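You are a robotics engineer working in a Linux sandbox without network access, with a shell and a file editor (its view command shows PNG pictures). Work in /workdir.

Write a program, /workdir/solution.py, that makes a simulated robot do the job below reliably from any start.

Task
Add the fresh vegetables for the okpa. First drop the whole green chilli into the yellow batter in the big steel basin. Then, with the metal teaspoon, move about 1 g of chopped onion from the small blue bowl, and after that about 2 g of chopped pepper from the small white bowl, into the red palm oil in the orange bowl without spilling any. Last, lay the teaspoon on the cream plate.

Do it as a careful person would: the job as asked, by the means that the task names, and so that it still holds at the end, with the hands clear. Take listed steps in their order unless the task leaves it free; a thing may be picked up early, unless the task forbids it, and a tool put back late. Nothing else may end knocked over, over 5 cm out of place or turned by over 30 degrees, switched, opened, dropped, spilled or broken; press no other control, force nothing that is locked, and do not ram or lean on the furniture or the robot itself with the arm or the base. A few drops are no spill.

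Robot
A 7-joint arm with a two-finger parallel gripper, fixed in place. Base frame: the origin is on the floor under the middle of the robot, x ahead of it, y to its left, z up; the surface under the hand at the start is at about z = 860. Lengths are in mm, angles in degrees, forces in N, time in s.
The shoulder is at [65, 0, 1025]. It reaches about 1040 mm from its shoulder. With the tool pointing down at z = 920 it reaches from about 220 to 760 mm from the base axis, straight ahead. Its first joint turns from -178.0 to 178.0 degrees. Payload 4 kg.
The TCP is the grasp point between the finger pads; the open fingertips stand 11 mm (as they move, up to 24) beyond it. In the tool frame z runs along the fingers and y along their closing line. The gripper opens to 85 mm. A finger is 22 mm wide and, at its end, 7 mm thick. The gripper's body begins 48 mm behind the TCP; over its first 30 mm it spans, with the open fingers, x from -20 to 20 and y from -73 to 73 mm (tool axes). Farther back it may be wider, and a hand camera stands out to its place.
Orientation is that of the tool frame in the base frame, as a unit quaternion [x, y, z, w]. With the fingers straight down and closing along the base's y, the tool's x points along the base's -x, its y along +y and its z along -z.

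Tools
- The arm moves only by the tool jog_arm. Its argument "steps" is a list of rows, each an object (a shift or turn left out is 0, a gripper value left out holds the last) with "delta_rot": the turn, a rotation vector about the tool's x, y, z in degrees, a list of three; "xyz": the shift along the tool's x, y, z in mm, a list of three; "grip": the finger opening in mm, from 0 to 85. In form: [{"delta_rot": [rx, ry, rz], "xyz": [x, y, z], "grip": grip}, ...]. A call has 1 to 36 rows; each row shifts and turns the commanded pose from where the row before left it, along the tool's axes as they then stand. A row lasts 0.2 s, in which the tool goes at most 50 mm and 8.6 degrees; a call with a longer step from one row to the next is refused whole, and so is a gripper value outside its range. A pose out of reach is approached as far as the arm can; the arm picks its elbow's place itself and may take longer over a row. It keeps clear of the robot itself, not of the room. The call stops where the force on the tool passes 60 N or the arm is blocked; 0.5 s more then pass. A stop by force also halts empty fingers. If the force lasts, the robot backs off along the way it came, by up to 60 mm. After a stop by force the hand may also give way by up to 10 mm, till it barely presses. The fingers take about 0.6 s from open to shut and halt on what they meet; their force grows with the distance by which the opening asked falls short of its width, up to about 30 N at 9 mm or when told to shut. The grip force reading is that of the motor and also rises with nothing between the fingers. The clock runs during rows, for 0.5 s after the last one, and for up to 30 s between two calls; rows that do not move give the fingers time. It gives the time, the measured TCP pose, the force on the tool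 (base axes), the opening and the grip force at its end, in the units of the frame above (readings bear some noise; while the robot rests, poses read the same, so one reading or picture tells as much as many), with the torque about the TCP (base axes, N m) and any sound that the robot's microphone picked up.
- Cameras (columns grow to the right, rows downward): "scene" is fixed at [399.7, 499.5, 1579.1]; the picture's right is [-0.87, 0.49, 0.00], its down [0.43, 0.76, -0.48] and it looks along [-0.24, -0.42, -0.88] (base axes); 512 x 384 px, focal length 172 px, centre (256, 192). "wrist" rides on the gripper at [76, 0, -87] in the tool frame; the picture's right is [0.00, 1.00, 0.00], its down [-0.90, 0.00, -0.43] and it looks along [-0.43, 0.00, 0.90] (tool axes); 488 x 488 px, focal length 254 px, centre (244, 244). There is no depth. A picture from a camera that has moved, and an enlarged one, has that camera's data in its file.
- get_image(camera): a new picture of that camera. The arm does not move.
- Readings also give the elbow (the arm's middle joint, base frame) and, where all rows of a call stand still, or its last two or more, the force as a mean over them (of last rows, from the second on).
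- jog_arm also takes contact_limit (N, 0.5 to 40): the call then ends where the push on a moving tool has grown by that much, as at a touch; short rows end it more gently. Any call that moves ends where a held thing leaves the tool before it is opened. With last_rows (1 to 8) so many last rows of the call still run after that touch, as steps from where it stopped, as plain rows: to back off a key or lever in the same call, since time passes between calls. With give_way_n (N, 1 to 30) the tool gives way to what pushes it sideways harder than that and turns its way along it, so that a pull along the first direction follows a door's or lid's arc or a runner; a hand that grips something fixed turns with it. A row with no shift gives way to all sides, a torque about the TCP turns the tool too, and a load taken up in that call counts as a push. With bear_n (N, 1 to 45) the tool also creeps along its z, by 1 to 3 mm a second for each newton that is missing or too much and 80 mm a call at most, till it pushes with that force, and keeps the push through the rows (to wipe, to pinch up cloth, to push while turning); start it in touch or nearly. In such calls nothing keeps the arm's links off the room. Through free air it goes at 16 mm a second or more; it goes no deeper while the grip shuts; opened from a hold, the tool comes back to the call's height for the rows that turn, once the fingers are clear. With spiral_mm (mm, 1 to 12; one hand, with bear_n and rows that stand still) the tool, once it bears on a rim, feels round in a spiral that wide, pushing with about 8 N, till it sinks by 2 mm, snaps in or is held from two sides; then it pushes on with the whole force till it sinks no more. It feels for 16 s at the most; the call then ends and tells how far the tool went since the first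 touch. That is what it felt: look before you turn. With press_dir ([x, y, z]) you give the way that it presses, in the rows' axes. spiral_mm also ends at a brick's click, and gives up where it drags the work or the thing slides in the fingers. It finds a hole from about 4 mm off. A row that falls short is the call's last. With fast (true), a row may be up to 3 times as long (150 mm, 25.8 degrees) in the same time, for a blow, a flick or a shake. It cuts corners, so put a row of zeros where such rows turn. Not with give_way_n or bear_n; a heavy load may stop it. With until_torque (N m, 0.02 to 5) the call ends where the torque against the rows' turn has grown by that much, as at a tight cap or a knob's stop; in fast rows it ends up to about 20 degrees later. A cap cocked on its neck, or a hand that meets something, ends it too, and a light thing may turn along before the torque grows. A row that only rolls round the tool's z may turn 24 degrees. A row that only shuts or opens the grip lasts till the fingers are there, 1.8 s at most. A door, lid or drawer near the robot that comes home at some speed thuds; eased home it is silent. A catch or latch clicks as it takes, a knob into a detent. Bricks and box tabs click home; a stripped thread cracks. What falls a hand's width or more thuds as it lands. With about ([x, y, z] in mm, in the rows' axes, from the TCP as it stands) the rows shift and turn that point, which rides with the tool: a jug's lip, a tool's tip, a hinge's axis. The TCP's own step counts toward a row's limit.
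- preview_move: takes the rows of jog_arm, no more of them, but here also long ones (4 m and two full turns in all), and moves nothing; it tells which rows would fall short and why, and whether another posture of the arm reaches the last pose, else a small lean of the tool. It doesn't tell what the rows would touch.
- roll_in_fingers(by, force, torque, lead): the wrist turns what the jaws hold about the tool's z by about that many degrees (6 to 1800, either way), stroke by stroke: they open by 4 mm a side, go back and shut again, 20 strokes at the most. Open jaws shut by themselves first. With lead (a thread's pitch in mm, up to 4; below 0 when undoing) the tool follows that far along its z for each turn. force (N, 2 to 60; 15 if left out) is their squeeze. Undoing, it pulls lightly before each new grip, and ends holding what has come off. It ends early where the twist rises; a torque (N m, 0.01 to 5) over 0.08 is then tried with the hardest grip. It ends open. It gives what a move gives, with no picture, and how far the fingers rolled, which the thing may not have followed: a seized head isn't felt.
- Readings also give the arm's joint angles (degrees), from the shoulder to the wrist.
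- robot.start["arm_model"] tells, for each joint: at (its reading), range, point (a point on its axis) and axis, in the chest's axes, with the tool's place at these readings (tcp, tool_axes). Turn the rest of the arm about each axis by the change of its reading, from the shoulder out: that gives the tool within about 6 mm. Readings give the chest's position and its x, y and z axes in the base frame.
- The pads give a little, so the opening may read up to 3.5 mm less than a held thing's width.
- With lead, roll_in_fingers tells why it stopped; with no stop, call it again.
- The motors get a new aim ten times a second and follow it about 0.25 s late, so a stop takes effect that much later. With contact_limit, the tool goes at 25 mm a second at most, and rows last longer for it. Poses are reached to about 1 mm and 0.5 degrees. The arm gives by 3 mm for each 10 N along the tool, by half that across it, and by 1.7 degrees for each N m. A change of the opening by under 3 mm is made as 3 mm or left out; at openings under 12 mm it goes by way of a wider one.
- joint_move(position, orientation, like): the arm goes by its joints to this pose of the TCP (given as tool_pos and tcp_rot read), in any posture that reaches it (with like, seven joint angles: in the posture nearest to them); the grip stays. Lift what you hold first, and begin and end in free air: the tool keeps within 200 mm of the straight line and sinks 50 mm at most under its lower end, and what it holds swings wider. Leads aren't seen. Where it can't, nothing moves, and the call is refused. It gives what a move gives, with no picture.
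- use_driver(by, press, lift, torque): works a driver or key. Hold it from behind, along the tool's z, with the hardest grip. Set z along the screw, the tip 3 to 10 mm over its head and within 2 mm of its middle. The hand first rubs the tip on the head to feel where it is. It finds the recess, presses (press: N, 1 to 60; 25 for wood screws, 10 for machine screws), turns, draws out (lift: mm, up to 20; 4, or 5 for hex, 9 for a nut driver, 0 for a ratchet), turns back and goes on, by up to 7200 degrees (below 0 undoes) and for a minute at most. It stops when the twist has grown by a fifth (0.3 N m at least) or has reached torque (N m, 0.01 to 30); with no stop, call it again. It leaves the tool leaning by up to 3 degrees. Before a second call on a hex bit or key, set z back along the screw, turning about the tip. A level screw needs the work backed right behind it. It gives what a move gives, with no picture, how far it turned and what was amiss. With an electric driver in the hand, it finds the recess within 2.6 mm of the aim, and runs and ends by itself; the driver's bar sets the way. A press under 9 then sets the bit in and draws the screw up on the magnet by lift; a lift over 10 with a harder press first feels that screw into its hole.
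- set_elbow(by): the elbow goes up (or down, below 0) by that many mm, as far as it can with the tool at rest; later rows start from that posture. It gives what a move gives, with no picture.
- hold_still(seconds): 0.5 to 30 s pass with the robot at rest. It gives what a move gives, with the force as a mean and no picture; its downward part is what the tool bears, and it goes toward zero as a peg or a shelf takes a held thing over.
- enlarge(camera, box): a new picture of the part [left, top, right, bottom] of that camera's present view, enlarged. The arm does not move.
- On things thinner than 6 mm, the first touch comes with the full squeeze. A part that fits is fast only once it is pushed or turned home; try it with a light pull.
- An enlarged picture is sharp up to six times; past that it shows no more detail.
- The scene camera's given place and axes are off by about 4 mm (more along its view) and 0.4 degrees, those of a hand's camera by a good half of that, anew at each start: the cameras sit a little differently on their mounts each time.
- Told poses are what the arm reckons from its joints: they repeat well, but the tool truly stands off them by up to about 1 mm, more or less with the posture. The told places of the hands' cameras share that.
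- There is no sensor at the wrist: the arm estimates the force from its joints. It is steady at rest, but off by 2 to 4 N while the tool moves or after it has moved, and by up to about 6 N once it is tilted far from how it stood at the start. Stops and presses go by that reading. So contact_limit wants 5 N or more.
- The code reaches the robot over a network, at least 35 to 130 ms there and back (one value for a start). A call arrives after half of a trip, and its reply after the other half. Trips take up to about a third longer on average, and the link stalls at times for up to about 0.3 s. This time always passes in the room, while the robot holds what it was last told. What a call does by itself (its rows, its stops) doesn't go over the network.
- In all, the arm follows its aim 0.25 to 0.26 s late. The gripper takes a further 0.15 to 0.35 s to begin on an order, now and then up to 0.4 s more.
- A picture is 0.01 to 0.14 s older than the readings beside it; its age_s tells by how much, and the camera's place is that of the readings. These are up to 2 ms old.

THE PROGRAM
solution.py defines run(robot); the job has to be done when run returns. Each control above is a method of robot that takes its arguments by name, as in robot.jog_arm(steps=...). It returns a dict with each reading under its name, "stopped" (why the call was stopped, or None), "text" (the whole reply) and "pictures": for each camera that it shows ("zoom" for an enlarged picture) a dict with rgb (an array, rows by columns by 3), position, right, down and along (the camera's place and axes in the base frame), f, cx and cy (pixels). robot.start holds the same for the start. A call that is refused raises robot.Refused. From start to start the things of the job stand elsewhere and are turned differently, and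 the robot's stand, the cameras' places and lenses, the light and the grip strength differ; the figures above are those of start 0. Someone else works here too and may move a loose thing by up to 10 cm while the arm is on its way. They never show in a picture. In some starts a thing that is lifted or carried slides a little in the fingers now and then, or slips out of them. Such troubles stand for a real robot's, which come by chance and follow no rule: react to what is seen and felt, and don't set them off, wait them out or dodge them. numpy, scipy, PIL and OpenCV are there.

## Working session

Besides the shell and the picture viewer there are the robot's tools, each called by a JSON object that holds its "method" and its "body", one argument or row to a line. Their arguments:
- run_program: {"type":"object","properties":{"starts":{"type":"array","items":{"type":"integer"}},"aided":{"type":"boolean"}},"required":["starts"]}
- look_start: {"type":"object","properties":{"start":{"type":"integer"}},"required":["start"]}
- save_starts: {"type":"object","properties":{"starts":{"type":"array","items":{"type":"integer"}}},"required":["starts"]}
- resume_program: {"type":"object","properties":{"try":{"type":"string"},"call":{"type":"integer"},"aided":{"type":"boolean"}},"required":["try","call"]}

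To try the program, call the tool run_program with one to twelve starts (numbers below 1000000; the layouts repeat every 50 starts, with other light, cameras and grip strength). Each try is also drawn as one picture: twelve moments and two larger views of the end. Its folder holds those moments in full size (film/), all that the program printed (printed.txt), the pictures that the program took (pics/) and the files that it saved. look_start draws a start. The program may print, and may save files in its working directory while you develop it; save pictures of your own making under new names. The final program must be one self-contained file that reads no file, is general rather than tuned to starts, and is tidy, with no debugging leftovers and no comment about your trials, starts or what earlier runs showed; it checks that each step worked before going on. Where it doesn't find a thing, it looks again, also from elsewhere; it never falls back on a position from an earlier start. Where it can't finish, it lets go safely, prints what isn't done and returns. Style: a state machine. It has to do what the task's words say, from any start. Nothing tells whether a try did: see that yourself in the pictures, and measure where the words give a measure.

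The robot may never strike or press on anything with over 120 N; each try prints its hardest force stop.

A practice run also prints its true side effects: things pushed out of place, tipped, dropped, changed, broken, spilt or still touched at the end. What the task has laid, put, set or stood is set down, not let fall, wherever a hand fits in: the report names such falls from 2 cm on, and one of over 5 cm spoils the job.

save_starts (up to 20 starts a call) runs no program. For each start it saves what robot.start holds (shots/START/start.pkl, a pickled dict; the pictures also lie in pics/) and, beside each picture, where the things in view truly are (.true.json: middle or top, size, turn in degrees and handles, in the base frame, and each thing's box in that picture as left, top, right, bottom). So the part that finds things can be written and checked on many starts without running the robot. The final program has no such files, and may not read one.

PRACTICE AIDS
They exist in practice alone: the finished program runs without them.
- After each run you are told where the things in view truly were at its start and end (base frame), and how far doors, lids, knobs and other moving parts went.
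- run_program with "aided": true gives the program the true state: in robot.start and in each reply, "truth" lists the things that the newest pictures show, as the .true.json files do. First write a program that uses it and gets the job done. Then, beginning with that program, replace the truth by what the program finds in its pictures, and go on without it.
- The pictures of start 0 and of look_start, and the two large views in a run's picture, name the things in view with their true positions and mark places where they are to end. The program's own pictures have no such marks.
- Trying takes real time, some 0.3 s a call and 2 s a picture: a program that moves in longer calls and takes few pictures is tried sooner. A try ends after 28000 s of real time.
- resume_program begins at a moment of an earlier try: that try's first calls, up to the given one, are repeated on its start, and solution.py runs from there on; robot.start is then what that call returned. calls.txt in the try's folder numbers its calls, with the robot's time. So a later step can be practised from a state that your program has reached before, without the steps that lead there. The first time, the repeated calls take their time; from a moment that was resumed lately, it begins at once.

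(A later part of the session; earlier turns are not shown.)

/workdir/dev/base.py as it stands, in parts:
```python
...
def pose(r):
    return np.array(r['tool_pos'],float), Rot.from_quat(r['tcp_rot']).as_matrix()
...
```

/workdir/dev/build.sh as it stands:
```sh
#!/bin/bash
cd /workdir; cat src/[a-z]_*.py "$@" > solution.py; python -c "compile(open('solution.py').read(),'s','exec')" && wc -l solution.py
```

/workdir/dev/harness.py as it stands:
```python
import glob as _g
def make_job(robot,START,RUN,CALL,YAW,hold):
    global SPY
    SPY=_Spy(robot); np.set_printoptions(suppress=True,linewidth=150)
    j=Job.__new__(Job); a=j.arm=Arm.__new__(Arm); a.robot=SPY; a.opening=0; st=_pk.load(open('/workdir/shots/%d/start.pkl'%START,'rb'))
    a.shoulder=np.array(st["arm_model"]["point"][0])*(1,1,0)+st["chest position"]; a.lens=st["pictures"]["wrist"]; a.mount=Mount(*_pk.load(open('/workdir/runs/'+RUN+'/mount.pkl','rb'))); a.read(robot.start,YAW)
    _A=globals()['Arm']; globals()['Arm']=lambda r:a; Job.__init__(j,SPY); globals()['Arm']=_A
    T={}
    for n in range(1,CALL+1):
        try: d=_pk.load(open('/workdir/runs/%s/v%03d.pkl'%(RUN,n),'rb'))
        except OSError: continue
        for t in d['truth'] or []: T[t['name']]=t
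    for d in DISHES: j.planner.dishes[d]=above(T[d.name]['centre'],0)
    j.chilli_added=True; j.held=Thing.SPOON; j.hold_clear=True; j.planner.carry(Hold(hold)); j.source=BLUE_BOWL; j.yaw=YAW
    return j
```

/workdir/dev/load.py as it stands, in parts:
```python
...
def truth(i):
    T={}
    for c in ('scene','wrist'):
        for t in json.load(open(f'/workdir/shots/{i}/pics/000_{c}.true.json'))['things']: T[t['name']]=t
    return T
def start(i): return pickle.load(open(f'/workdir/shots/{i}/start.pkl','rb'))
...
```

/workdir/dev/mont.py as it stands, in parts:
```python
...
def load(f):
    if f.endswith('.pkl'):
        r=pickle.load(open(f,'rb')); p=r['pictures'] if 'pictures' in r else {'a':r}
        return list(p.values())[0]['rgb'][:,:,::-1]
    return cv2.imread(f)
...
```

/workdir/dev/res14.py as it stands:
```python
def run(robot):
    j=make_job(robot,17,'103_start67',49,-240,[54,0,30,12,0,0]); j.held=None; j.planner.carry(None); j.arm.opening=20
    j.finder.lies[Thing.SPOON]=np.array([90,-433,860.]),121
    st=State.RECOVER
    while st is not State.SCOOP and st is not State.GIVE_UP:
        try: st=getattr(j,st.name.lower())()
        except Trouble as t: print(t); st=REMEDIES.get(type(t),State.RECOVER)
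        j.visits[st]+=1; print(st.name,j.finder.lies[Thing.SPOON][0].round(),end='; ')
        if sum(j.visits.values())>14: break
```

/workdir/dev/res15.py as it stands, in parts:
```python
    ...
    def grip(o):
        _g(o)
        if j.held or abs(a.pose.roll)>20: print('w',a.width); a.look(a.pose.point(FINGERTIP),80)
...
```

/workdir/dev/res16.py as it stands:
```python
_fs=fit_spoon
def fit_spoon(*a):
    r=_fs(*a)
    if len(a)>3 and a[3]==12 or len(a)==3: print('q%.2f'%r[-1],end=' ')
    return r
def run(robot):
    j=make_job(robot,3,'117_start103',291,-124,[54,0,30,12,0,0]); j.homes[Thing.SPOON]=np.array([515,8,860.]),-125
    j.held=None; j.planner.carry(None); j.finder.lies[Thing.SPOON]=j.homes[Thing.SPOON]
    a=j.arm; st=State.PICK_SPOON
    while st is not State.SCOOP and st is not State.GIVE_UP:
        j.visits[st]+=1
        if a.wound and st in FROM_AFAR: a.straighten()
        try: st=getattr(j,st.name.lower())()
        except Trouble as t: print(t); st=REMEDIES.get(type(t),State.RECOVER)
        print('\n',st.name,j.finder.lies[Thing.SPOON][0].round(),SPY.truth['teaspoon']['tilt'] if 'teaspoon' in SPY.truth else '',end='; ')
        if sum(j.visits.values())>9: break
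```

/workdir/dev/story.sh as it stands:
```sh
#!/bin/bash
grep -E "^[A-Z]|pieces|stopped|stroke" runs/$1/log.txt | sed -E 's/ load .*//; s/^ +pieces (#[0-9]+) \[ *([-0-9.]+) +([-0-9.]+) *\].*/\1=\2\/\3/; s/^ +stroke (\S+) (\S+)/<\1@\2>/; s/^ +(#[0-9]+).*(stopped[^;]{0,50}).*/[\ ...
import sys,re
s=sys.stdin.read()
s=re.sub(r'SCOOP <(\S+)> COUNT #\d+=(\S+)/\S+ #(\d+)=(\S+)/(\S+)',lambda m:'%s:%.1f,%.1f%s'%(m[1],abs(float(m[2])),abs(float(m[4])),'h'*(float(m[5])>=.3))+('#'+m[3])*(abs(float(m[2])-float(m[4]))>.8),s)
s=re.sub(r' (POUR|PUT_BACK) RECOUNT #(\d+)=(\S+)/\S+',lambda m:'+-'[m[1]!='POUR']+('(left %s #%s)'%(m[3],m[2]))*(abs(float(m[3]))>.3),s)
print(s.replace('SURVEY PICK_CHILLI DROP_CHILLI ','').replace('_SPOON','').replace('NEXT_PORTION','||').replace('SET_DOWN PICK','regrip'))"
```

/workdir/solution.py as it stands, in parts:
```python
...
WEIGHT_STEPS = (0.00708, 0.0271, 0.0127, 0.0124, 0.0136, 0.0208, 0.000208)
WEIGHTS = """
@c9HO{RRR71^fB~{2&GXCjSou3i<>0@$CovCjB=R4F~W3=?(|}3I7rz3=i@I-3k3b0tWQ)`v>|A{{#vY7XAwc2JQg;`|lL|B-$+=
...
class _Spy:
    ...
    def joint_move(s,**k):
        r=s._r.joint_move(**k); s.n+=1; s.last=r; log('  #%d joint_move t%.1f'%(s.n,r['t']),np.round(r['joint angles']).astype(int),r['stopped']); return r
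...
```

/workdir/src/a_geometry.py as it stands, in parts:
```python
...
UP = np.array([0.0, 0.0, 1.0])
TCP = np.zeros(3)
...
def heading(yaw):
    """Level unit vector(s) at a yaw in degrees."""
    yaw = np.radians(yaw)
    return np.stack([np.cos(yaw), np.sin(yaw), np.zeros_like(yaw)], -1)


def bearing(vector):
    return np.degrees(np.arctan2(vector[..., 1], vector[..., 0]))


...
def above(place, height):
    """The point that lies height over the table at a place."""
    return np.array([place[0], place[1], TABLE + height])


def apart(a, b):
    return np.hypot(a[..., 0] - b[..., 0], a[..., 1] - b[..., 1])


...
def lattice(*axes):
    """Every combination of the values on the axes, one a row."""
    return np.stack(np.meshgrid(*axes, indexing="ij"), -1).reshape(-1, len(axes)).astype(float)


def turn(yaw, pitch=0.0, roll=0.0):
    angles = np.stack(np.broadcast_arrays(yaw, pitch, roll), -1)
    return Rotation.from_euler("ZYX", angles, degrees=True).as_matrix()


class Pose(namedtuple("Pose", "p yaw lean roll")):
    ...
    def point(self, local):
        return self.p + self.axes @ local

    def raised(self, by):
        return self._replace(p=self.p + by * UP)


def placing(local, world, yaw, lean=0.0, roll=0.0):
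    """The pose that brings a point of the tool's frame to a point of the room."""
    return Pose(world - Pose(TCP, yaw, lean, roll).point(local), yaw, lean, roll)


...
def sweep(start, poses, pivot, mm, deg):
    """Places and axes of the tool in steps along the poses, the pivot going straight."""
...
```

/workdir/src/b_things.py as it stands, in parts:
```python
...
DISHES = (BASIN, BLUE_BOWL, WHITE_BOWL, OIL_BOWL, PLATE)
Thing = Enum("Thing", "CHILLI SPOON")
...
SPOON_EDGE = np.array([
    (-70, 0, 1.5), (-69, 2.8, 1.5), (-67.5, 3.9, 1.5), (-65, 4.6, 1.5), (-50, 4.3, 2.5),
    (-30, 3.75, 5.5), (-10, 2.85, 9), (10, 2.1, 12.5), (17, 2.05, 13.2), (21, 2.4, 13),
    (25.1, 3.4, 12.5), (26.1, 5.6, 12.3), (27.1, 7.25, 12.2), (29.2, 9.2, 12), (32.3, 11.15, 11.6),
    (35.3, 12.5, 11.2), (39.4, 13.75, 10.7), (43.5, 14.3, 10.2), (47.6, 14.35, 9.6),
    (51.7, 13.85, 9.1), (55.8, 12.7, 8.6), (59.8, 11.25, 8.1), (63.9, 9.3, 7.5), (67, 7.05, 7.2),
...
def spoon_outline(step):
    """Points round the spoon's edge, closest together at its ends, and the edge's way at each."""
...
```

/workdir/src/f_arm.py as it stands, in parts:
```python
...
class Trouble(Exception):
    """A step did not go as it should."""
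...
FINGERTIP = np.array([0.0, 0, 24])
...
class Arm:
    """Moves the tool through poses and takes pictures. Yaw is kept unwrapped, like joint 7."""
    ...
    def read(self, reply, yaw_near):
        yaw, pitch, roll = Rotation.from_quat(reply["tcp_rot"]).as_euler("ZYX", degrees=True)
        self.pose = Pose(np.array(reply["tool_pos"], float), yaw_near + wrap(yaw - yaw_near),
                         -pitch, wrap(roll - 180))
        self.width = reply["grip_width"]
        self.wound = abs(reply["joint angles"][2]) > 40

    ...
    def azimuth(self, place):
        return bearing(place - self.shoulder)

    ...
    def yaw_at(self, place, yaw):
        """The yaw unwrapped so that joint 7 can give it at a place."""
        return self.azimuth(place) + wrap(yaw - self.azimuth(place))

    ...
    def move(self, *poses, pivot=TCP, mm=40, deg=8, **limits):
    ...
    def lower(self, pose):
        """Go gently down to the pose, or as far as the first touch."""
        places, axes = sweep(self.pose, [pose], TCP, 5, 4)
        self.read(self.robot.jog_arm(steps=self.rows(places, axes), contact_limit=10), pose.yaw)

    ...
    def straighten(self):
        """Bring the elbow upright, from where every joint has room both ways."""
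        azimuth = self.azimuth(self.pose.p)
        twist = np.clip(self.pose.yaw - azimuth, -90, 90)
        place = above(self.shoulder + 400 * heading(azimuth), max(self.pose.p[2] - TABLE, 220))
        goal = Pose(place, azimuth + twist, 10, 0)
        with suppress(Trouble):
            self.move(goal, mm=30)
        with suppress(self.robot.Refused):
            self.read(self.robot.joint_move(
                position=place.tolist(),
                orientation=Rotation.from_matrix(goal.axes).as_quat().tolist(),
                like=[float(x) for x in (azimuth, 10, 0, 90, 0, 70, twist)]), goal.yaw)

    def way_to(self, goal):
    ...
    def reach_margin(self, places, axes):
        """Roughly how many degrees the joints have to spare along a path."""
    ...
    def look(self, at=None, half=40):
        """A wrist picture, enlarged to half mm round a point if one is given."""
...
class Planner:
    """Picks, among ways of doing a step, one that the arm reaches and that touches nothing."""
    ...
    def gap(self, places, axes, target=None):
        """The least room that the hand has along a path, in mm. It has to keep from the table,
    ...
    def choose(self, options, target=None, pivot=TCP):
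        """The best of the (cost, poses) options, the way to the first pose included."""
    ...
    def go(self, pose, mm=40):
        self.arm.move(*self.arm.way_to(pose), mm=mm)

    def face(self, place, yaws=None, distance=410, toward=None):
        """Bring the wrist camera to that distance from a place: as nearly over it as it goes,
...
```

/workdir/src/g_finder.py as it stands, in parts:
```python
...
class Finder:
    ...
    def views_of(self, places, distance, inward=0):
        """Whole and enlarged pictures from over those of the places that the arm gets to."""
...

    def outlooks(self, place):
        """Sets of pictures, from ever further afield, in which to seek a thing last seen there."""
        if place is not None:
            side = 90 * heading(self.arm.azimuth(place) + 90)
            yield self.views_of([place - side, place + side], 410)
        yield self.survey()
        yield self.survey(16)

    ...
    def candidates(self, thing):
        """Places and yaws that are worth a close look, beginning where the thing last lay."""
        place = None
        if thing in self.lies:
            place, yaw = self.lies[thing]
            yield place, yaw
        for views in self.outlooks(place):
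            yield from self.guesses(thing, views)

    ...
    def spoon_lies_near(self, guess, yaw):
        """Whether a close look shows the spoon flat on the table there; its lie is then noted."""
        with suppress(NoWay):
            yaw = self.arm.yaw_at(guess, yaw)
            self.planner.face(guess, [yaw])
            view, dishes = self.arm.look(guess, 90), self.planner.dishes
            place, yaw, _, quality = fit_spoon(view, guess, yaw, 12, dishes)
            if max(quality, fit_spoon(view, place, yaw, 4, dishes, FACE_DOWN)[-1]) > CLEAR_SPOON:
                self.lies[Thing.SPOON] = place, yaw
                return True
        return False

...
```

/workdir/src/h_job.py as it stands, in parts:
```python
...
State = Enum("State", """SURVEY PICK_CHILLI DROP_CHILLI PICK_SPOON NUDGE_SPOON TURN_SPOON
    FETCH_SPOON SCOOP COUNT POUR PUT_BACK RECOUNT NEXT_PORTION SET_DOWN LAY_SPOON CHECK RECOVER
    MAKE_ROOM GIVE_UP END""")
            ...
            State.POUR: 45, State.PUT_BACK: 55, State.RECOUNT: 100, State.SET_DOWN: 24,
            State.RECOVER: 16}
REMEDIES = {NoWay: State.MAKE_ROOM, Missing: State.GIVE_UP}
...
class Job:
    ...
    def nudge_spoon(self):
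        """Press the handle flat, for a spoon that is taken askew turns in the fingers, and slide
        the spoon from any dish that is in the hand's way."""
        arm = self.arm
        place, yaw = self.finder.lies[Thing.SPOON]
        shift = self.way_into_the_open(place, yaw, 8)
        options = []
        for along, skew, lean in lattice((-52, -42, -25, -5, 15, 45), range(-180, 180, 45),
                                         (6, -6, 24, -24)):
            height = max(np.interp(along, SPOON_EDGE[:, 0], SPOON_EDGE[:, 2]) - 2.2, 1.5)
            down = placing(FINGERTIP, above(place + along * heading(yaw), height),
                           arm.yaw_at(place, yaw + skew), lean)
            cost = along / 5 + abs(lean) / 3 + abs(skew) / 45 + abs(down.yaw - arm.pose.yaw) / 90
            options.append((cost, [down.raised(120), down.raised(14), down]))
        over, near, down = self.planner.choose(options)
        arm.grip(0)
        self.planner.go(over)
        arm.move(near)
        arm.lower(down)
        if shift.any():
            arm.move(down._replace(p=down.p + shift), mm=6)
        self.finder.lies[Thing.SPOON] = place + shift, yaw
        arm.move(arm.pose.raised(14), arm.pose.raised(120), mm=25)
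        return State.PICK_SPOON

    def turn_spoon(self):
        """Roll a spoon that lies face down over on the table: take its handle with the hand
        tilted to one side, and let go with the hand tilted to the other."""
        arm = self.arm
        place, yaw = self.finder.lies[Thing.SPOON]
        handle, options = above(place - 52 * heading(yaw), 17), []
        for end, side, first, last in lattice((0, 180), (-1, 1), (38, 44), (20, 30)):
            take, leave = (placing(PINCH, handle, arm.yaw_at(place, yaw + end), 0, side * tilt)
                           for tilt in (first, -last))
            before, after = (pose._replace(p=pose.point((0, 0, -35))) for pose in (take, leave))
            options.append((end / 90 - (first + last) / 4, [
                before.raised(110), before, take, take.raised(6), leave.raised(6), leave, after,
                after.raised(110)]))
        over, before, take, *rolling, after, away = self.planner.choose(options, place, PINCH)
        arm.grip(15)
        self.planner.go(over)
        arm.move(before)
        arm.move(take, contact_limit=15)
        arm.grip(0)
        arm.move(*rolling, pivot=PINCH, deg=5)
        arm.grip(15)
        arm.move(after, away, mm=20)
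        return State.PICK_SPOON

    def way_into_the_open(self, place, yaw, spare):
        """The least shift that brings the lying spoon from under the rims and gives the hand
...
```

View /workdir/dev/m.png

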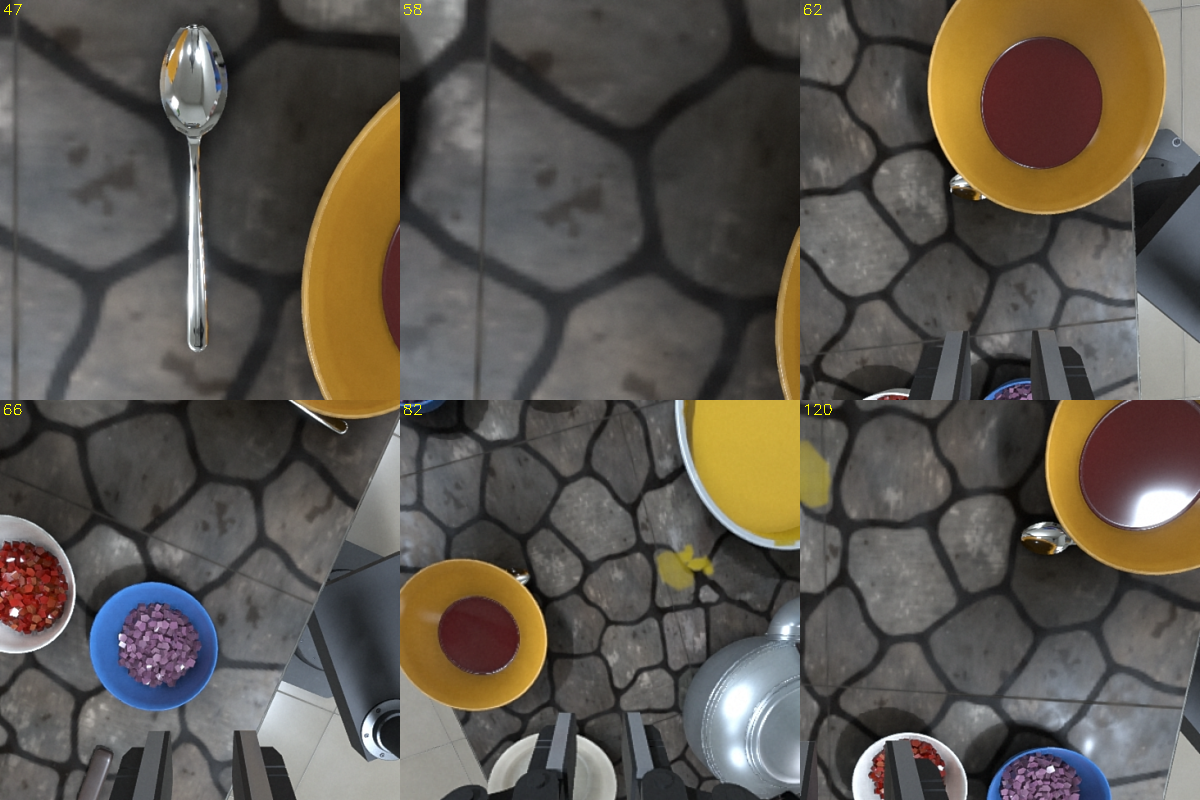

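```bash
cd /workdir; python - <<'E'
s=open('src/a_geometry.py').read()
s=s.replace('''        return self._replace(p=self.p + by * UP)
''','''        return self._replace(p=self.p + by * UP)

    def withdrawn(self, by):
        return self._replace(p=self.point((0, 0, -by)))
''')
open('src/a_geometry.py','w').write(s)

s=open('src/g_finder.py').read()
s=s.replace('''    def outlooks(self, place):
        """Sets of pictures, from ever further afield, in which to seek a thing last seen there."""
        if place is not None:
            side = 90 * heading(self.arm.azimuth(place) + 90)
            yield self.views_of([place - side, place + side], 410)
''','''    def views_under(self, dish, place):
        """Pictures that look in under a dish's rim, on the side of a place."""
        middle, views = self.planner.dishes[dish], []
        for side in bearing(place - middle) + np.array([-45, 0, 45]):
            spot = middle + 0.8 * dish.wall[-1][0] * heading(side)
            with suppress(NoWay):
                self.planner.face(spot, None, 330, side + 180)
                views.append(self.arm.look(spot, 130))
        return views

    def outlooks(self, place):
        """Sets of pictures, from ever further afield, in which to seek a thing last seen there."""
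        if place is not None:
            side = 90 * heading(self.arm.azimuth(place) + 90)
            yield self.views_of([place - side, place + side], 410)
            for dish, middle in self.planner.dishes.items():
                if 0 < apart(place, middle) < dish.wall[-1][0] + 110:
                    yield self.views_under(dish, place)
''')
s=s.replace('''            yaw = self.arm.yaw_at(guess, yaw)
            self.planner.face(guess, [yaw])
            view, dishes = self.arm.look(guess, 90), self.planner.dishes
''','''            yaw, dishes = self.arm.yaw_at(guess, yaw), self.planner.dishes
            edge = guess + spoon_outline(2)[0] @ turn(yaw).T
            covers = [middle for dish, middle in dishes.items()
                      if 0.3 < np.mean(apart(edge, middle) < dish.wall[-1][0])
                      and apart(edge, middle).min() > dish.wall[0][0]]
            if covers:
                self.planner.face(guess, None, 330, bearing(covers[0] - guess))
            else:
                self.planner.face(guess, [yaw])
            view = self.arm.look(guess, 90)
''')
open('src/g_finder.py','w').write(s)

s=open('src/h_job.py').read()
s=s.replace("State.RECOVER: 16}","State.RECOVER: 16, State.MAKE_ROOM: 24}")
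s=s.replace('''                                         (6, -6, 24, -24)):
            height = max(np.interp(along, SPOON_EDGE[:, 0], SPOON_EDGE[:, 2]) - 2.2, 1.5)
            down = placing(FINGERTIP, above(place + along * heading(yaw), height),
                           arm.yaw_at(place, yaw + skew), lean)
''','''                                         (6, -6, 24, -24, 36, -36)):
            height = max(np.interp(along, SPOON_EDGE[:, 0], SPOON_EDGE[:, 2]) - 2.2, 1.5)
            spot = above(place + along * heading(yaw), height - 4 * (along > 30))
            down = placing(FINGERTIP - (0.3 * lean, 0, 0), spot, arm.yaw_at(place, yaw + skew), lean)
''')
s=s.replace("options.append((cost, [down.raised(120), down.raised(14), down]))","options.append((cost, [down.withdrawn(130), down.raised(14), down]))")
s=s.replace("        arm.move(arm.pose.raised(14), arm.pose.raised(120), mm=25)","        arm.move(arm.pose.raised(14), arm.pose.withdrawn(130), mm=25)")
s=s.replace('''            before, after = (pose._replace(p=pose.point((0, 0, -35))) for pose in (take, leave))
''','''            before, after = take.withdrawn(35), leave.withdrawn(35)
''')
s=s.replace('''            down = placing(FINGERTIP - (0.3 * lean, 0, 0), spot, arm.yaw_at(place, yaw + skew), lean)
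''','''            edge = FINGERTIP - (0.3 * lean, 0, 0)
            down = placing(edge, spot, arm.yaw_at(place, yaw + skew), lean)
''')
open('src/h_job.py','w').write(s)
s=open('dev/res16.py').read()
s=s.replace("make_job(robot,3,'117_start103',291,-124","make_job(robot,25,'120_start125',57,49").replace("np.array([515,8,860.]),-125","np.array([282,293,860.]),49").replace(">9: break",">14: break")
s=s.replace("SPY.truth['teaspoon']['tilt'] if","[SPY.truth['teaspoon'][k] for k in ('centre','yaw','tilt')] if")
open('dev/res17.py','w').write(s)
E
awk 'length>100' src/*.py; dev/build.sh dev/hooks.py dev/harness.py dev/res17.py
```

```text
1838 solution.py
```

{"method": "resume_program", "body": {
  "try": "120_start125",
  "call": 57,
  "aided": true
}}

```text
start 125: the program ran to its end; ended at 170 s after 56 calls; force stops 0; side effects: none; picture: runs/121_start125/film.png
truly, at the start (base frame, mm): chilli pepper middle [194.0, 633.0, 866.0], turned 144.0 degrees; steel basin middle [601.0, 561.0, 910.0], turned -45.0 degrees; teaspoon middle [298.0, 268.0, 867.0], turned 49.0 degrees; blue bowl middle [187.0, 403.0, 884.0], turned 134.0 degrees; orange bowl middle [374.0, 151.0, 893.0], turned -42.0 degrees; white bowl middle [285.0, 497.0, 884.0], turned 38.0 degrees; cream plate middle [570.0, -21.0, 879.0], turned 139.0 degrees
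truly, at the end (base frame, mm): steel basin middle [601.0, 561.0, 910.0], turned -45.0 degrees; teaspoon middle [346.0, 213.0, 867.0], turned 41.0 degrees; blue bowl middle [187.0, 403.0, 884.0], turned 134.0 degrees; orange bowl middle [374.0, 151.0, 893.0], turned -42.0 degrees; cream plate middle [570.0, -21.0, 879.0], turned 139.0 degrees; small green bowl middle [275.0, 785.0, 878.0], turned -45.0 degrees
truly, parts that move: left counter cupboard door turns from 0 (shut) to 108 (open) degrees: 0 at the start, 0 to 0 on the way, 0 at the end
q0.08 q0.66 
 NUDGE_SPOON [349. 211. 860.] [[346.0, 213.0, 867.0], 41.0, 13]; no clear way was found

 MAKE_ROOM [349. 211. 860.] [[346.0, 213.0, 867.0], 41.0, 13]; 
 PICK_SPOON [349. 211. 860.] [[346.0, 213.0, 867.0], 41.0, 13]; q0.64 
 NUDGE_SPOON [348. 211. 860.] [[346.0, 213.0, 867.0], 41.0, 13]; no clear way was found

 MAKE_ROOM [348. 211. 860.] [[346.0, 213.0, 867.0], 41.0, 13]; 
 PICK_SPOON [348. 211. 860.] [[346.0, 213.0, 867.0], 41.0, 13]; q0.67 no clear way was found

 MAKE_ROOM [349. 211. 860.] [[346.0, 213.0, 867.0], 41.0, 13]; 
 PICK_SPOON [349. 211. 860.] [[346.0, 213.0, 867.0], 41.0, 13]; q0.66 
 NUDGE_SPOON [349. 210. 860.] [[346.0, 213.0, 867.0], 41.0, 13]; no clear way was found

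 MAKE_ROOM [349. 210. 860.] [[346.0, 213.0, 867.0], 41.0, 13]; 
 PICK_SPOON [349. 210. 860.] [[346.0, 213.0, 867.0], 41.0, 13]; q0.68 no clear way was found

 MAKE_ROOM [348. 210. 860.] [[346.0, 213.0, 867.0], 41.0, 13]; 
 PICK_SPOON [348. 210. 860.] [[346.0, 213.0, 867.0], 41.0, 13]; q0.65 
 NUDGE_SPOON [349. 210. 860.] [[346.0, 213.0, 867.0], 41.0, 13]; no clear way was found

 MAKE_ROOM [349. 210. 860.] [[346.0, 213.0, 867.0], 41.0, 13];
```

```bash
cd /workdir; grep -c "preview short" runs/121_start125/log.txt; cat > dev/t125.py <<'E'
exec(open('/workdir/dev/load.py').read())
st=start(25); a=Arm.__new__(Arm); a.shoulder=np.array(st["arm_model"]["point"][0])*(1,1,0)+st["chest position"]; P=Planner(a)
for d,p in zip(DISHES,[(601,561),(187,403),(285,497),(374,151),(570,-21)]): P.dishes[d]=above(p,0)
place,yaw=above((349,211),0),41; R=[]
for along,skew,lean in lattice((-66,-60,-52,45,55,62),range(-180,180,30),(6,-6,24,-24,36,-36,46,-46)):
    h=max(np.interp(along,SPOON_EDGE[:,0],SPOON_EDGE[:,2])-2.2,1.5)-4*(along>30)
    down=placing(FINGERTIP-(min(.3*lean,11),0,0),above(place+along*heading(yaw),h),a.yaw_at(place,yaw+skew),lean)
    w=sweep(down.withdrawn(130),[down.raised(14),down],TCP,8,4); w2=sweep(down.withdrawn(130),[down],TCP,8,4)
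    R.append((round(min(P.gap(*w2),a.reach_margin(*w2)),1),along,skew,lean,round(P.gap(*w),1),round(P.gap(*w2),1),round(a.reach_margin(*w2))))
for r in sorted(R)[::-1][:24]: print(np.array(r))
E
python dev/t125.py
```

```text
0
[  12.9   62.  -120.    36.     5.6   12.9   17. ]
[ 10.1  62.   30.  -24.    4.5  10.1  17. ]
[  10.1   62.  -150.    24.     4.5   10.1   17. ]
[   8.6   55.  -120.    36.     1.     8.6   18. ]
[  4.3  55.   30.  -24.   -1.6   4.3  18. ]
[   4.3   55.  -150.    24.    -1.6    4.3   18. ]
[  3.8  62.   60.  -24.   -0.6   3.8  28. ]
[   3.8   62.  -120.    24.    -0.6    3.8   28. ]
[   3.4   45.  -150.    36.    -3.9    4.     3. ]
[   3.1   45.  -120.    36.    -4.9    3.1   19. ]
[   1.7   55.  -150.    36.     4.6   11.9    2. ]
[   0.5   62.  -150.    36.    10.8   14.7    1. ]
[  0.5  55.   60.  -24.   -5.1   0.5  29. ]
[   0.5   55.  -120.    24.    -5.1    0.5   29. ]
[ -3.1  45.  -90.   46.   -7.3  -3.1  27. ]
[  -3.1   45.  -120.    46.    -3.1   -3.1   10. ]
[-3.3 62.  30.  -6.  -4.5 -3.3 27. ]
[  -3.3   62.  -150.     6.    -4.5   -3.3   27. ]
[ -3.5 -66.  -60.   36.  -11.5  -3.5   4. ]
[ -4.4  55.  -90.   46.   -4.4  -4.4  28. ]
[  -4.4   55.  -120.    46.    -4.4   -4.4    9. ]
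[ -4.4  45.   30.  -24.  -10.   -4.4  19. ]
[  -4.4   45.  -150.    24.   -10.    -4.4   19. ]
[ -4.9  62.    0.  -24.   -5.   -4.9  12. ]
```

```bash
cd /workdir; python - <<'E'
s=open('src/h_job.py').read()
a=s.index('        shift = self.way_into_the_open(place, yaw, 8)'); b=s.index('    def turn_spoon')
s=s[:a]+'''        shift = self.way_into_the_open(place, yaw, 8)
        options = []
        for along, skew, lean, part in lattice((-64, -52, -42, -25, -5, 15, 45, 58),
                                               range(-180, 180, 30), (6, -6, 24, -24, 36, -36),
                                               (1, 0.5)):
            height = max(np.interp(along, SPOON_EDGE[:, 0], SPOON_EDGE[:, 2]) - 2.2, 1.5)
            spot = above(place + along * heading(yaw), height - 3 * (along > 30))
            edge = FINGERTIP - (0.3 * lean, 0, 0)
            down = placing(edge, spot, arm.yaw_at(place, yaw + skew), lean)
            slid = down._replace(p=down.p + part * shift)
            cost = (abs(along + 52) / 5 + abs(lean) / 3 + abs(skew) / 45 + 20 * (1 - part)
                    + abs(down.yaw - arm.pose.yaw) / 90)
            options.append((cost, [down.withdrawn(130), down.withdrawn(14), down, slid,
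                                   slid.withdrawn(14), slid.withdrawn(130)]))
        over, near, down, slid, *away = self.planner.choose(options)
        arm.grip(0)
        self.planner.go(over)
        arm.move(near)
        arm.lower(down)
        if shift.any():
            arm.move(slid, mm=6)
        self.finder.lies[Thing.SPOON] = place + slid.p - down.p, yaw
        arm.move(*away, mm=25)
        return State.PICK_SPOON

'''+s[b:]
open('src/h_job.py','w').write(s)
E
awk 'length>100' src/*.py; dev/build.sh dev/hooks.py dev/harness.py dev/res17.py
```

```text
1842 solution.py
```

{"method": "resume_program", "body": {
  "try": "120_start125",
  "call": 57,
  "aided": true
}}

```text
start 125: the program ran to its end; ended at 160 s after 50 calls; force stops 0; side effects: teaspoon is still touched; picture: runs/122_start125/film.png
truly, at the start (base frame, mm): chilli pepper middle [194.0, 633.0, 866.0], turned 144.0 degrees; steel basin middle [601.0, 561.0, 910.0], turned -45.0 degrees; teaspoon middle [298.0, 268.0, 867.0], turned 49.0 degrees; blue bowl middle [187.0, 403.0, 884.0], turned 134.0 degrees; orange bowl middle [374.0, 151.0, 893.0], turned -42.0 degrees; white bowl middle [285.0, 497.0, 884.0], turned 38.0 degrees; cream plate middle [570.0, -21.0, 879.0], turned 139.0 degrees
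truly, at the end (base frame, mm): steel basin middle [601.0, 561.0, 910.0], turned -45.0 degrees; teaspoon middle [281.0, 294.0, 987.0], turned 36.0 degrees; blue bowl middle [187.0, 403.0, 884.0], turned 134.0 degrees; orange bowl middle [374.0, 151.0, 893.0], turned -41.0 degrees; white bowl middle [285.0, 497.0, 884.0], turned 38.0 degrees; cream plate middle [570.0, -21.0, 879.0], turned 139.0 degrees
q0.08 q0.65 
 NUDGE_SPOON [349. 210. 860.] [[346.0, 213.0, 867.0], 41.0, 13]; 
 PICK_SPOON [285. 290. 860.] [[346.0, 213.0, 867.0], 41.0, 13]; q0.77 q0.80 
 NUDGE_SPOON [282. 295. 860.] [[281.0, 295.0, 867.0], 37.0, 13]; 
 PICK_SPOON [282. 295. 860.] [[281.0, 295.0, 867.0], 37.0, 13]; q0.76 q0.72 
 SCOOP [282. 295. 860.] [[281.0, 294.0, 987.0], 36.0, 4];
```

```bash
cd /workdir; python - <<'E'
s=open('src/g_finder.py').read()
s=s.replace('''    def outlooks(self, place):
        """Sets of pictures, from ever further afield, in which to seek a thing last seen there."""''','''    def outlooks(self, place, small=False):
        """Sets of pictures, from ever further afield, in which to seek a thing last seen there."""''')
s=s.replace("if 0 < apart(place, middle) < dish.wall[-1][0] + 110:","if small and apart(place, middle) < dish.wall[-1][0] + 110:")
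s=s.replace("        for views in self.outlooks(place):\n            yield from","        for views in self.outlooks(place, small=True):\n            yield from")
open('src/g_finder.py','w').write(s)
E
awk 'length>100' src/*.py; rm -rf dev/src_bak2; cp -r src dev/src_bak2; dev/build.sh dev/hooks.py dev/trace.py; python -m pyflakes solution.py 2>/dev/null | head
```

```text
1850 solution.py
```

{"method": "run_program", "body": {
  "starts": [175,153,176,167,181,152,155,162],
  "aided": true
}}

```text
start 175: the program ran to its end; ended at 519 s after 349 calls; force stops 0; side effects: none; picture: runs/123_start175/film.png
truly, at the start (base frame, mm): chilli pepper middle [194.0, 633.0, 866.0], turned 144.0 degrees; steel basin middle [601.0, 561.0, 910.0], turned -45.0 degrees; teaspoon middle [298.0, 268.0, 867.0], turned 49.0 degrees; blue bowl middle [187.0, 403.0, 884.0], turned 134.0 degrees; orange bowl middle [374.0, 151.0, 893.0], turned -42.0 degrees; white bowl middle [285.0, 497.0, 884.0], turned 38.0 degrees; cream plate middle [570.0, -21.0, 879.0], turned 139.0 degrees; wooden stirring stick middle [-36.0, 643.0, 866.0], turned -45.0 degrees
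truly, at the end (base frame, mm): steel basin middle [601.0, 561.0, 910.0], turned -45.0 degrees; teaspoon middle [570.0, -21.0, 877.0], turned -12.0 degrees; blue bowl middle [187.0, 403.0, 884.0], turned 134.0 degrees; orange bowl middle [374.0, 151.0, 893.0], turned -42.0 degrees; white bowl middle [284.0, 500.0, 884.0], turned 38.0 degrees; cream plate middle [570.0, -21.0, 879.0], turned 139.0 degrees; kettle lid middle [819.0, 238.0, 1004.0], turned 116.0 degrees; pink spoon middle [789.0, -194.0, 867.0], turned -45.0 degrees
onion: about 1.01 g of 1 g in the oil
pepper: about 1.97 g of 2 g in the oil
Done.

start 153: the program ran to its end; ended at 1192 s after 765 calls; force stops 0; side effects: none; picture: runs/123_start153/film.png
truly, at the start (base frame, mm): chilli pepper middle [305.0, 367.0, 866.0], turned -62.0 degrees; steel basin middle [672.0, 491.0, 910.0], turned -45.0 degrees; teaspoon middle [515.0, 8.0, 867.0], turned -125.0 degrees; blue bowl middle [261.0, 533.0, 884.0], turned 135.0 degrees; orange bowl middle [594.0, 184.0, 893.0], turned -45.0 degrees; white bowl middle [421.0, 289.0, 884.0], turned 43.0 degrees; cream plate middle [677.0, -109.0, 879.0], turned 150.0 degrees
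truly, at the end (base frame, mm): steel basin middle [672.0, 491.0, 910.0], turned -45.0 degrees; teaspoon middle [676.0, -106.0, 877.0], turned -57.0 degrees; blue bowl middle [262.0, 533.0, 884.0], turned 135.0 degrees; orange bowl middle [594.0, 184.0, 893.0], turned -45.0 degrees; white bowl middle [421.0, 289.0, 884.0], turned 44.0 degrees; cream plate middle [677.0, -109.0, 879.0], turned 150.0 degrees; kettle lid middle [889.0, 167.0, 1004.0], turned 116.0 degrees; aluminium kettle middle [871.0, 204.0, 986.0], turned 116.0 degrees; pink spoon middle [859.0, -265.0, 867.0], turned -45.0 degrees
truly, parts that move: top counter drawer slides from 0 (shut) to 475 (open) mm: 0 at the start, 0 to 0 on the way, 0 at the end; second counter drawer slides from 0 (shut) to 475 (open) mm: 0 at the start, 0 to 0 on the way, 0 at the end; left counter cupboard door turns from 0 (shut) to 108 (open) degrees: 0 at the start, 0 to 0 on the way, 0 at the end
SCOOP: the teaspoon has left the fingers
PICK_SPOON: stopped in row 7: the held thing left the tool; the commanded pose is now the measured one
PICK_SPOON: the teaspoon is no longer under the fingers
PICK_SPOON: stopped in row 7: the held thing left the tool; the commanded pose is now the measured one
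PICK_SPOON: stopped in row 7: the held thing left the tool; the commanded pose is now the measured one
onion: about 1.01 g of 1 g in the oil
pepper: about 1.97 g of 2 g in the oil
Done.

start 176: the program ran to its end; ended at 482 s after 335 calls; force stops 0; side effects: none; picture: runs/123_start176/film.png
truly, at the start (base frame, mm): chilli pepper middle [466.0, 275.0, 866.0], turned 141.0 degrees; steel basin middle [811.0, 10.0, 910.0], turned -79.0 degrees; teaspoon middle [296.0, -68.0, 867.0], turned -137.0 degrees; blue bowl middle [354.0, 96.0, 884.0], turned -34.0 degrees; orange bowl middle [500.0, -240.0, 893.0], turned -90.0 degrees; white bowl middle [531.0, -52.0, 884.0], turned 80.0 degrees; cream plate middle [363.0, -494.0, 879.0], turned -177.0 degrees; kettle lid middle [697.0, -461.0, 1004.0], turned 71.0 degrees; aluminium kettle middle [710.0, -422.0, 986.0], turned 71.0 degrees
truly, at the end (base frame, mm): steel basin middle [811.0, 10.0, 910.0], turned -79.0 degrees; teaspoon middle [363.0, -492.0, 878.0], turned -99.0 degrees; blue bowl middle [354.0, 96.0, 884.0], turned -34.0 degrees; orange bowl middle [500.0, -240.0, 893.0], turned -90.0 degrees; white bowl middle [531.0, -52.0, 884.0], turned 80.0 degrees; cream plate middle [363.0, -492.0, 879.0], turned -177.0 degrees; kettle lid middle [697.0, -461.0, 1004.0], turned 71.0 degrees; aluminium kettle middle [710.0, -422.0, 986.0], turned 71.0 degrees; pink spoon middle [370.0, -745.0, 867.0], turned -90.0 degrees
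onion: about 1.01 g of 1 g in the oil
pepper: about 1.97 g of 2 g in the oil
Done.

start 167: the program ran to its end; ended at 628 s after 408 calls; force stops 0; side effects: none; picture: runs/123_start167/film.png
truly, at the start (base frame, mm): chilli pepper middle [533.0, -212.0, 866.0], turned -69.0 degrees; steel basin middle [707.0, -607.0, 910.0], turned -129.0 degrees; teaspoon middle [90.0, -433.0, 867.0], turned 121.0 degrees; blue bowl middle [260.0, -223.0, 884.0], turned 123.0 degrees; orange bowl middle [219.0, -559.0, 893.0], turned -135.0 degrees; white bowl middle [344.0, -396.0, 884.0], turned -136.0 degrees; cream plate middle [14.0, -622.0, 879.0], turned -135.0 degrees
truly, at the end (base frame, mm): steel basin middle [707.0, -607.0, 910.0], turned -129.0 degrees; teaspoon middle [16.0, -621.0, 876.0], turned -157.0 degrees; blue bowl middle [260.0, -224.0, 884.0], turned 122.0 degrees; orange bowl middle [219.0, -559.0, 893.0], turned -135.0 degrees; white bowl middle [345.0, -395.0, 884.0], turned -136.0 degrees; cream plate middle [14.0, -622.0, 879.0], turned -135.0 degrees; kettle lid middle [202.0, -854.0, 1004.0], turned 26.0 degrees; aluminium kettle middle [239.0, -836.0, 986.0], turned 26.0 degrees
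truly, parts that move: blender speed dial turns from 0 (shut) to 80 (open) degrees: 0 at the start, 0 to 0 on the way, 0 at the end
onion: about 1.01 g of 1 g in the oil
pepper: about 1.97 g of 2 g in the oil
Done.

start 181: the program ran to its end; ended at 537 s after 344 calls; force stops 0; side effects: none; picture: runs/123_start181/film.png
truly, at the start (base frame, mm): chilli pepper middle [737.0, 127.0, 866.0], turned 138.0 degrees; steel basin middle [792.0, -86.0, 910.0], turned -6.0 degrees; teaspoon middle [348.0, -146.0, 867.0], turned 103.0 degrees; blue bowl middle [526.0, 196.0, 884.0], turned 119.0 degrees; orange bowl middle [500.0, -290.0, 893.0], turned -90.0 degrees; white bowl middle [519.0, -27.0, 884.0], turned 56.0 degrees; cream plate middle [314.0, -543.0, 879.0], turned 176.0 degrees; kettle lid middle [697.0, -511.0, 1004.0], turned 71.0 degrees
truly, at the end (base frame, mm): steel basin middle [792.0, -86.0, 910.0], turned -6.0 degrees; teaspoon middle [315.0, -541.0, 876.0], turned -117.0 degrees; blue bowl middle [526.0, 196.0, 884.0], turned 119.0 degrees; orange bowl middle [500.0, -290.0, 893.0], turned -90.0 degrees; white bowl middle [519.0, -27.0, 884.0], turned 56.0 degrees; cream plate middle [314.0, -543.0, 879.0], turned 176.0 degrees; kettle lid middle [697.0, -511.0, 1004.0], turned 71.0 degrees; pink spoon middle [370.0, -795.0, 867.0], turned -90.0 degrees; aluminium kettle middle [710.0, -472.0, 986.0], turned 71.0 degrees
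truly, parts that move: top counter drawer slides from 0 (shut) to 475 (open) mm: 0 at the start, 0 to 0 on the way, 0 at the end; left counter cupboard door turns from 0 (shut) to 108 (open) degrees: 0 at the start, 0 to 0 on the way, 0 at the end
onion: about 1.01 g of 1 g in the oil
pepper: about 1.97 g of 2 g in the oil
Done.

start 152: the program ran to its end; ended at 806 s after 527 calls; force stops 0; side effects: none; picture: runs/123_start152/film.png
truly, at the start (base frame, mm): chilli pepper middle [297.0, 407.0, 866.0], turned -172.0 degrees; steel basin middle [627.0, 643.0, 910.0], turned -146.0 degrees; teaspoon middle [387.0, 86.0, 867.0], turned -168.0 degrees; blue bowl middle [184.0, 634.0, 884.0], turned 24.0 degrees; orange bowl middle [559.0, 219.0, 893.0], turned -45.0 degrees; white bowl middle [431.0, 361.0, 884.0], turned -45.0 degrees; cream plate middle [678.0, -37.0, 879.0], turned -57.0 degrees
truly, at the end (base frame, mm): steel basin middle [627.0, 643.0, 910.0], turned -146.0 degrees; teaspoon middle [677.0, -36.0, 876.0], turned -57.0 degrees; blue bowl middle [188.0, 636.0, 884.0], turned 26.0 degrees; orange bowl middle [559.0, 219.0, 893.0], turned -45.0 degrees; white bowl middle [431.0, 361.0, 884.0], turned -45.0 degrees; cream plate middle [678.0, -37.0, 879.0], turned -57.0 degrees; kettle lid middle [854.0, 203.0, 1004.0], turned 116.0 degrees; aluminium kettle middle [836.0, 239.0, 986.0], turned 116.0 degrees; pink spoon middle [824.0, -230.0, 867.0], turned -45.0 degrees
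truly, parts that move: left counter cupboard door turns from 0 (shut) to 108 (open) degrees: 0 at the start, 0 to 0 on the way, 0 at the end
onion: about 1.01 g of 1 g in the oil
pepper: about 1.97 g of 2 g in the oil
Done.

start 155: the program ran to its end; ended at 578 s after 410 calls; force stops 0; side effects: none; picture: runs/123_start155/film.png
truly, at the start (base frame, mm): chilli pepper middle [261.0, 709.0, 866.0], turned -61.0 degrees; steel basin middle [577.0, 657.0, 910.0], turned 46.0 degrees; teaspoon middle [327.0, 234.0, 867.0], turned 38.0 degrees; blue bowl middle [179.0, 431.0, 884.0], turned -21.0 degrees; orange bowl middle [558.0, 290.0, 893.0], turned -45.0 degrees; white bowl middle [404.0, 410.0, 884.0], turned -146.0 degrees; cream plate middle [651.0, -10.0, 879.0], turned 67.0 degrees
truly, at the end (base frame, mm): steel basin middle [577.0, 657.0, 910.0], turned 46.0 degrees; teaspoon middle [652.0, -9.0, 877.0], turned -51.0 degrees; blue bowl middle [178.0, 431.0, 884.0], turned -20.0 degrees; orange bowl middle [559.0, 290.0, 893.0], turned -45.0 degrees; white bowl middle [404.0, 410.0, 884.0], turned -146.0 degrees; cream plate middle [650.0, -9.0, 879.0], turned 67.0 degrees; kettle lid middle [854.0, 273.0, 1004.0], turned 116.0 degrees; pink spoon middle [824.0, -159.0, 867.0], turned -45.0 degrees; aluminium kettle middle [836.0, 310.0, 986.0], turned 116.0 degrees
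onion: about 1.01 g of 1 g in the oil
pepper: about 1.97 g of 2 g in the oil
Done.

start 162: the program ran to its end; ended at 643 s after 429 calls; force stops 0; side effects: none; picture: runs/123_start162/film.png
truly, at the start (base frame, mm): chilli pepper middle [137.0, 652.0, 866.0], turned 42.0 degrees; steel basin middle [595.0, 690.0, 910.0], turned 125.0 degrees; teaspoon middle [208.0, 332.0, 867.0], turned -129.0 degrees; blue bowl middle [311.0, 520.0, 884.0], turned 44.0 degrees; orange bowl middle [523.0, 255.0, 893.0], turned -45.0 degrees; white bowl middle [396.0, 396.0, 884.0], turned -45.0 degrees; cream plate middle [595.0, -29.0, 879.0], turned -75.0 degrees; wooden stirring stick middle [-35.0, 643.0, 866.0], turned -45.0 degrees
truly, at the end (base frame, mm): steel basin middle [595.0, 690.0, 910.0], turned 125.0 degrees; teaspoon middle [595.0, -30.0, 876.0], turned -76.0 degrees; blue bowl middle [312.0, 519.0, 884.0], turned 43.0 degrees; orange bowl middle [523.0, 255.0, 893.0], turned -45.0 degrees; white bowl middle [396.0, 396.0, 884.0], turned -45.0 degrees; cream plate middle [595.0, -29.0, 879.0], turned -75.0 degrees; kettle lid middle [819.0, 238.0, 1004.0], turned 116.0 degrees; aluminium kettle middle [801.0, 275.0, 986.0], turned 116.0 degrees; pink spoon middle [789.0, -195.0, 867.0], turned -45.0 degrees
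truly, parts that move: blender speed dial turns from 0 (shut) to 80 (open) degrees: 0 at the start, 0 to 0 on the way, 0 at the end
onion: about 1.01 g of 1 g in the oil
pepper: about 2.09 g of 2 g in the oil
Done.
```

```bash
cd /workdir; dev/story.sh 123_start153; dev/build.sh; grep -nE "open\(|pickle|truth|SPY|log\(|/workdir|TODO|debug" solution.py | grep -v "^[0-9]*:[^ ]*$" | head; awk 'length>100' solution.py | wc -l; python - <<'E'
import ast,re
src=open('/workdir/solution.py').read(); t=ast.parse(src)
code=src[:src.index('WEIGHTS = """')]
names=[n.name for n in ast.walk(t) if isinstance(n,(ast.FunctionDef,ast.ClassDef))]+[x.id for n in t.body if isinstance(n,ast.Assign) for tg in n.targets for x in ast.walk(tg) if isinstance(x,ast.Name)]
print('used once:',[n for n in set(names) if len(re.findall(r'\b'+n+r'\b',code,re.I))<2])
E
```

```text
PICK [#104 stopped in row 5: the held thing left the tool] SCOOP RECOVER FETCH PICK NUDGE PICK [#226 stopped in row 7: the held thing left the tool] RECOVER FETCH PICK NUDGE PICK 24@-31:3.0,3.0+ 23@9:5.2,4.8h- SCOOP regrip RECOVER PICK NUDGE PICK NUDGE PICK [#399 stopped in row 7: the held thing left the tool] RECOVER FETCH PICK NUDGE PICK NUDGE PICK NUDGE PICK [#476 stopped in row 7: the held thing left the tool] RECOVER FETCH PICK NUDGE PICK NUDGE PICK 24@129:2.1,1.9+ SCOOP regrip 25@169:1.9,2.0+ || SCOOP regrip 24@-81:1.1,1.0+ 23@-41:0.0,0.0 23@-1:4.0,3.7+ 23@69:3.0,3.0+ SCOOP 23@109:3.9,4.0+ 18@-61:3.1,3.0+ 24@-21:1.0,1.0+ || LAY CHECK 
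1780 solution.py
375:        misfit = np.linalg.norm([np.log(length / 61) / 0.35, np.log(width / 16) / 0.7,
398:    light = np.log(plan.min(-1).astype(np.float32) + 20)
557:        red, green, blue = cv2.split(np.log(plan.astype(np.float32) + 12))
1150:        if may_nudge and self.way_into_the_open(place, yaw, 0).any():
1224:        shift = self.way_into_the_open(place, yaw, 8)
1273:    def way_into_the_open(self, place, yaw, spare):
0
used once: []
```

```bash
cd /workdir; grep -h joint_move runs/1[012]*/log.txt | sed -E 's/.*\] //' | sort | uniq -c; python - <<'E'
s=open('src/f_arm.py').read()
s=s.replace('''        with suppress(Trouble):
            self.move(goal, mm=30)
        with suppress(self.robot.Refused):
            self.read(self.robot.joint_move(
                position=place.tolist(),
                orientation=Rotation.from_matrix(goal.axes).as_quat().tolist(),
                like=[float(x) for x in (azimuth, 10, 0, 90, 0, 70, twist)]), goal.yaw)
''','''        with suppress(NoWay):
            self.move(goal, mm=30)
        with suppress(self.robot.Refused):
            reply = self.robot.joint_move(
                position=place.tolist(),
                orientation=Rotation.from_matrix(goal.axes).as_quat().tolist(),
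                like=[float(x) for x in (azimuth, 10, 0, 90, 0, 70, twist)])
            self.read(reply, goal.yaw)
            if reply["stopped"]:
                raise Trouble(reply["stopped"])
''')
open('src/f_arm.py','w').write(s)
E
dev/build.sh; grep -n "reply = self.robot.joint_move" solution.py; cp solution.py dev/final_candidate1.py
```

```text
    284 None
1783 solution.py
691:            reply = self.robot.joint_move(
```

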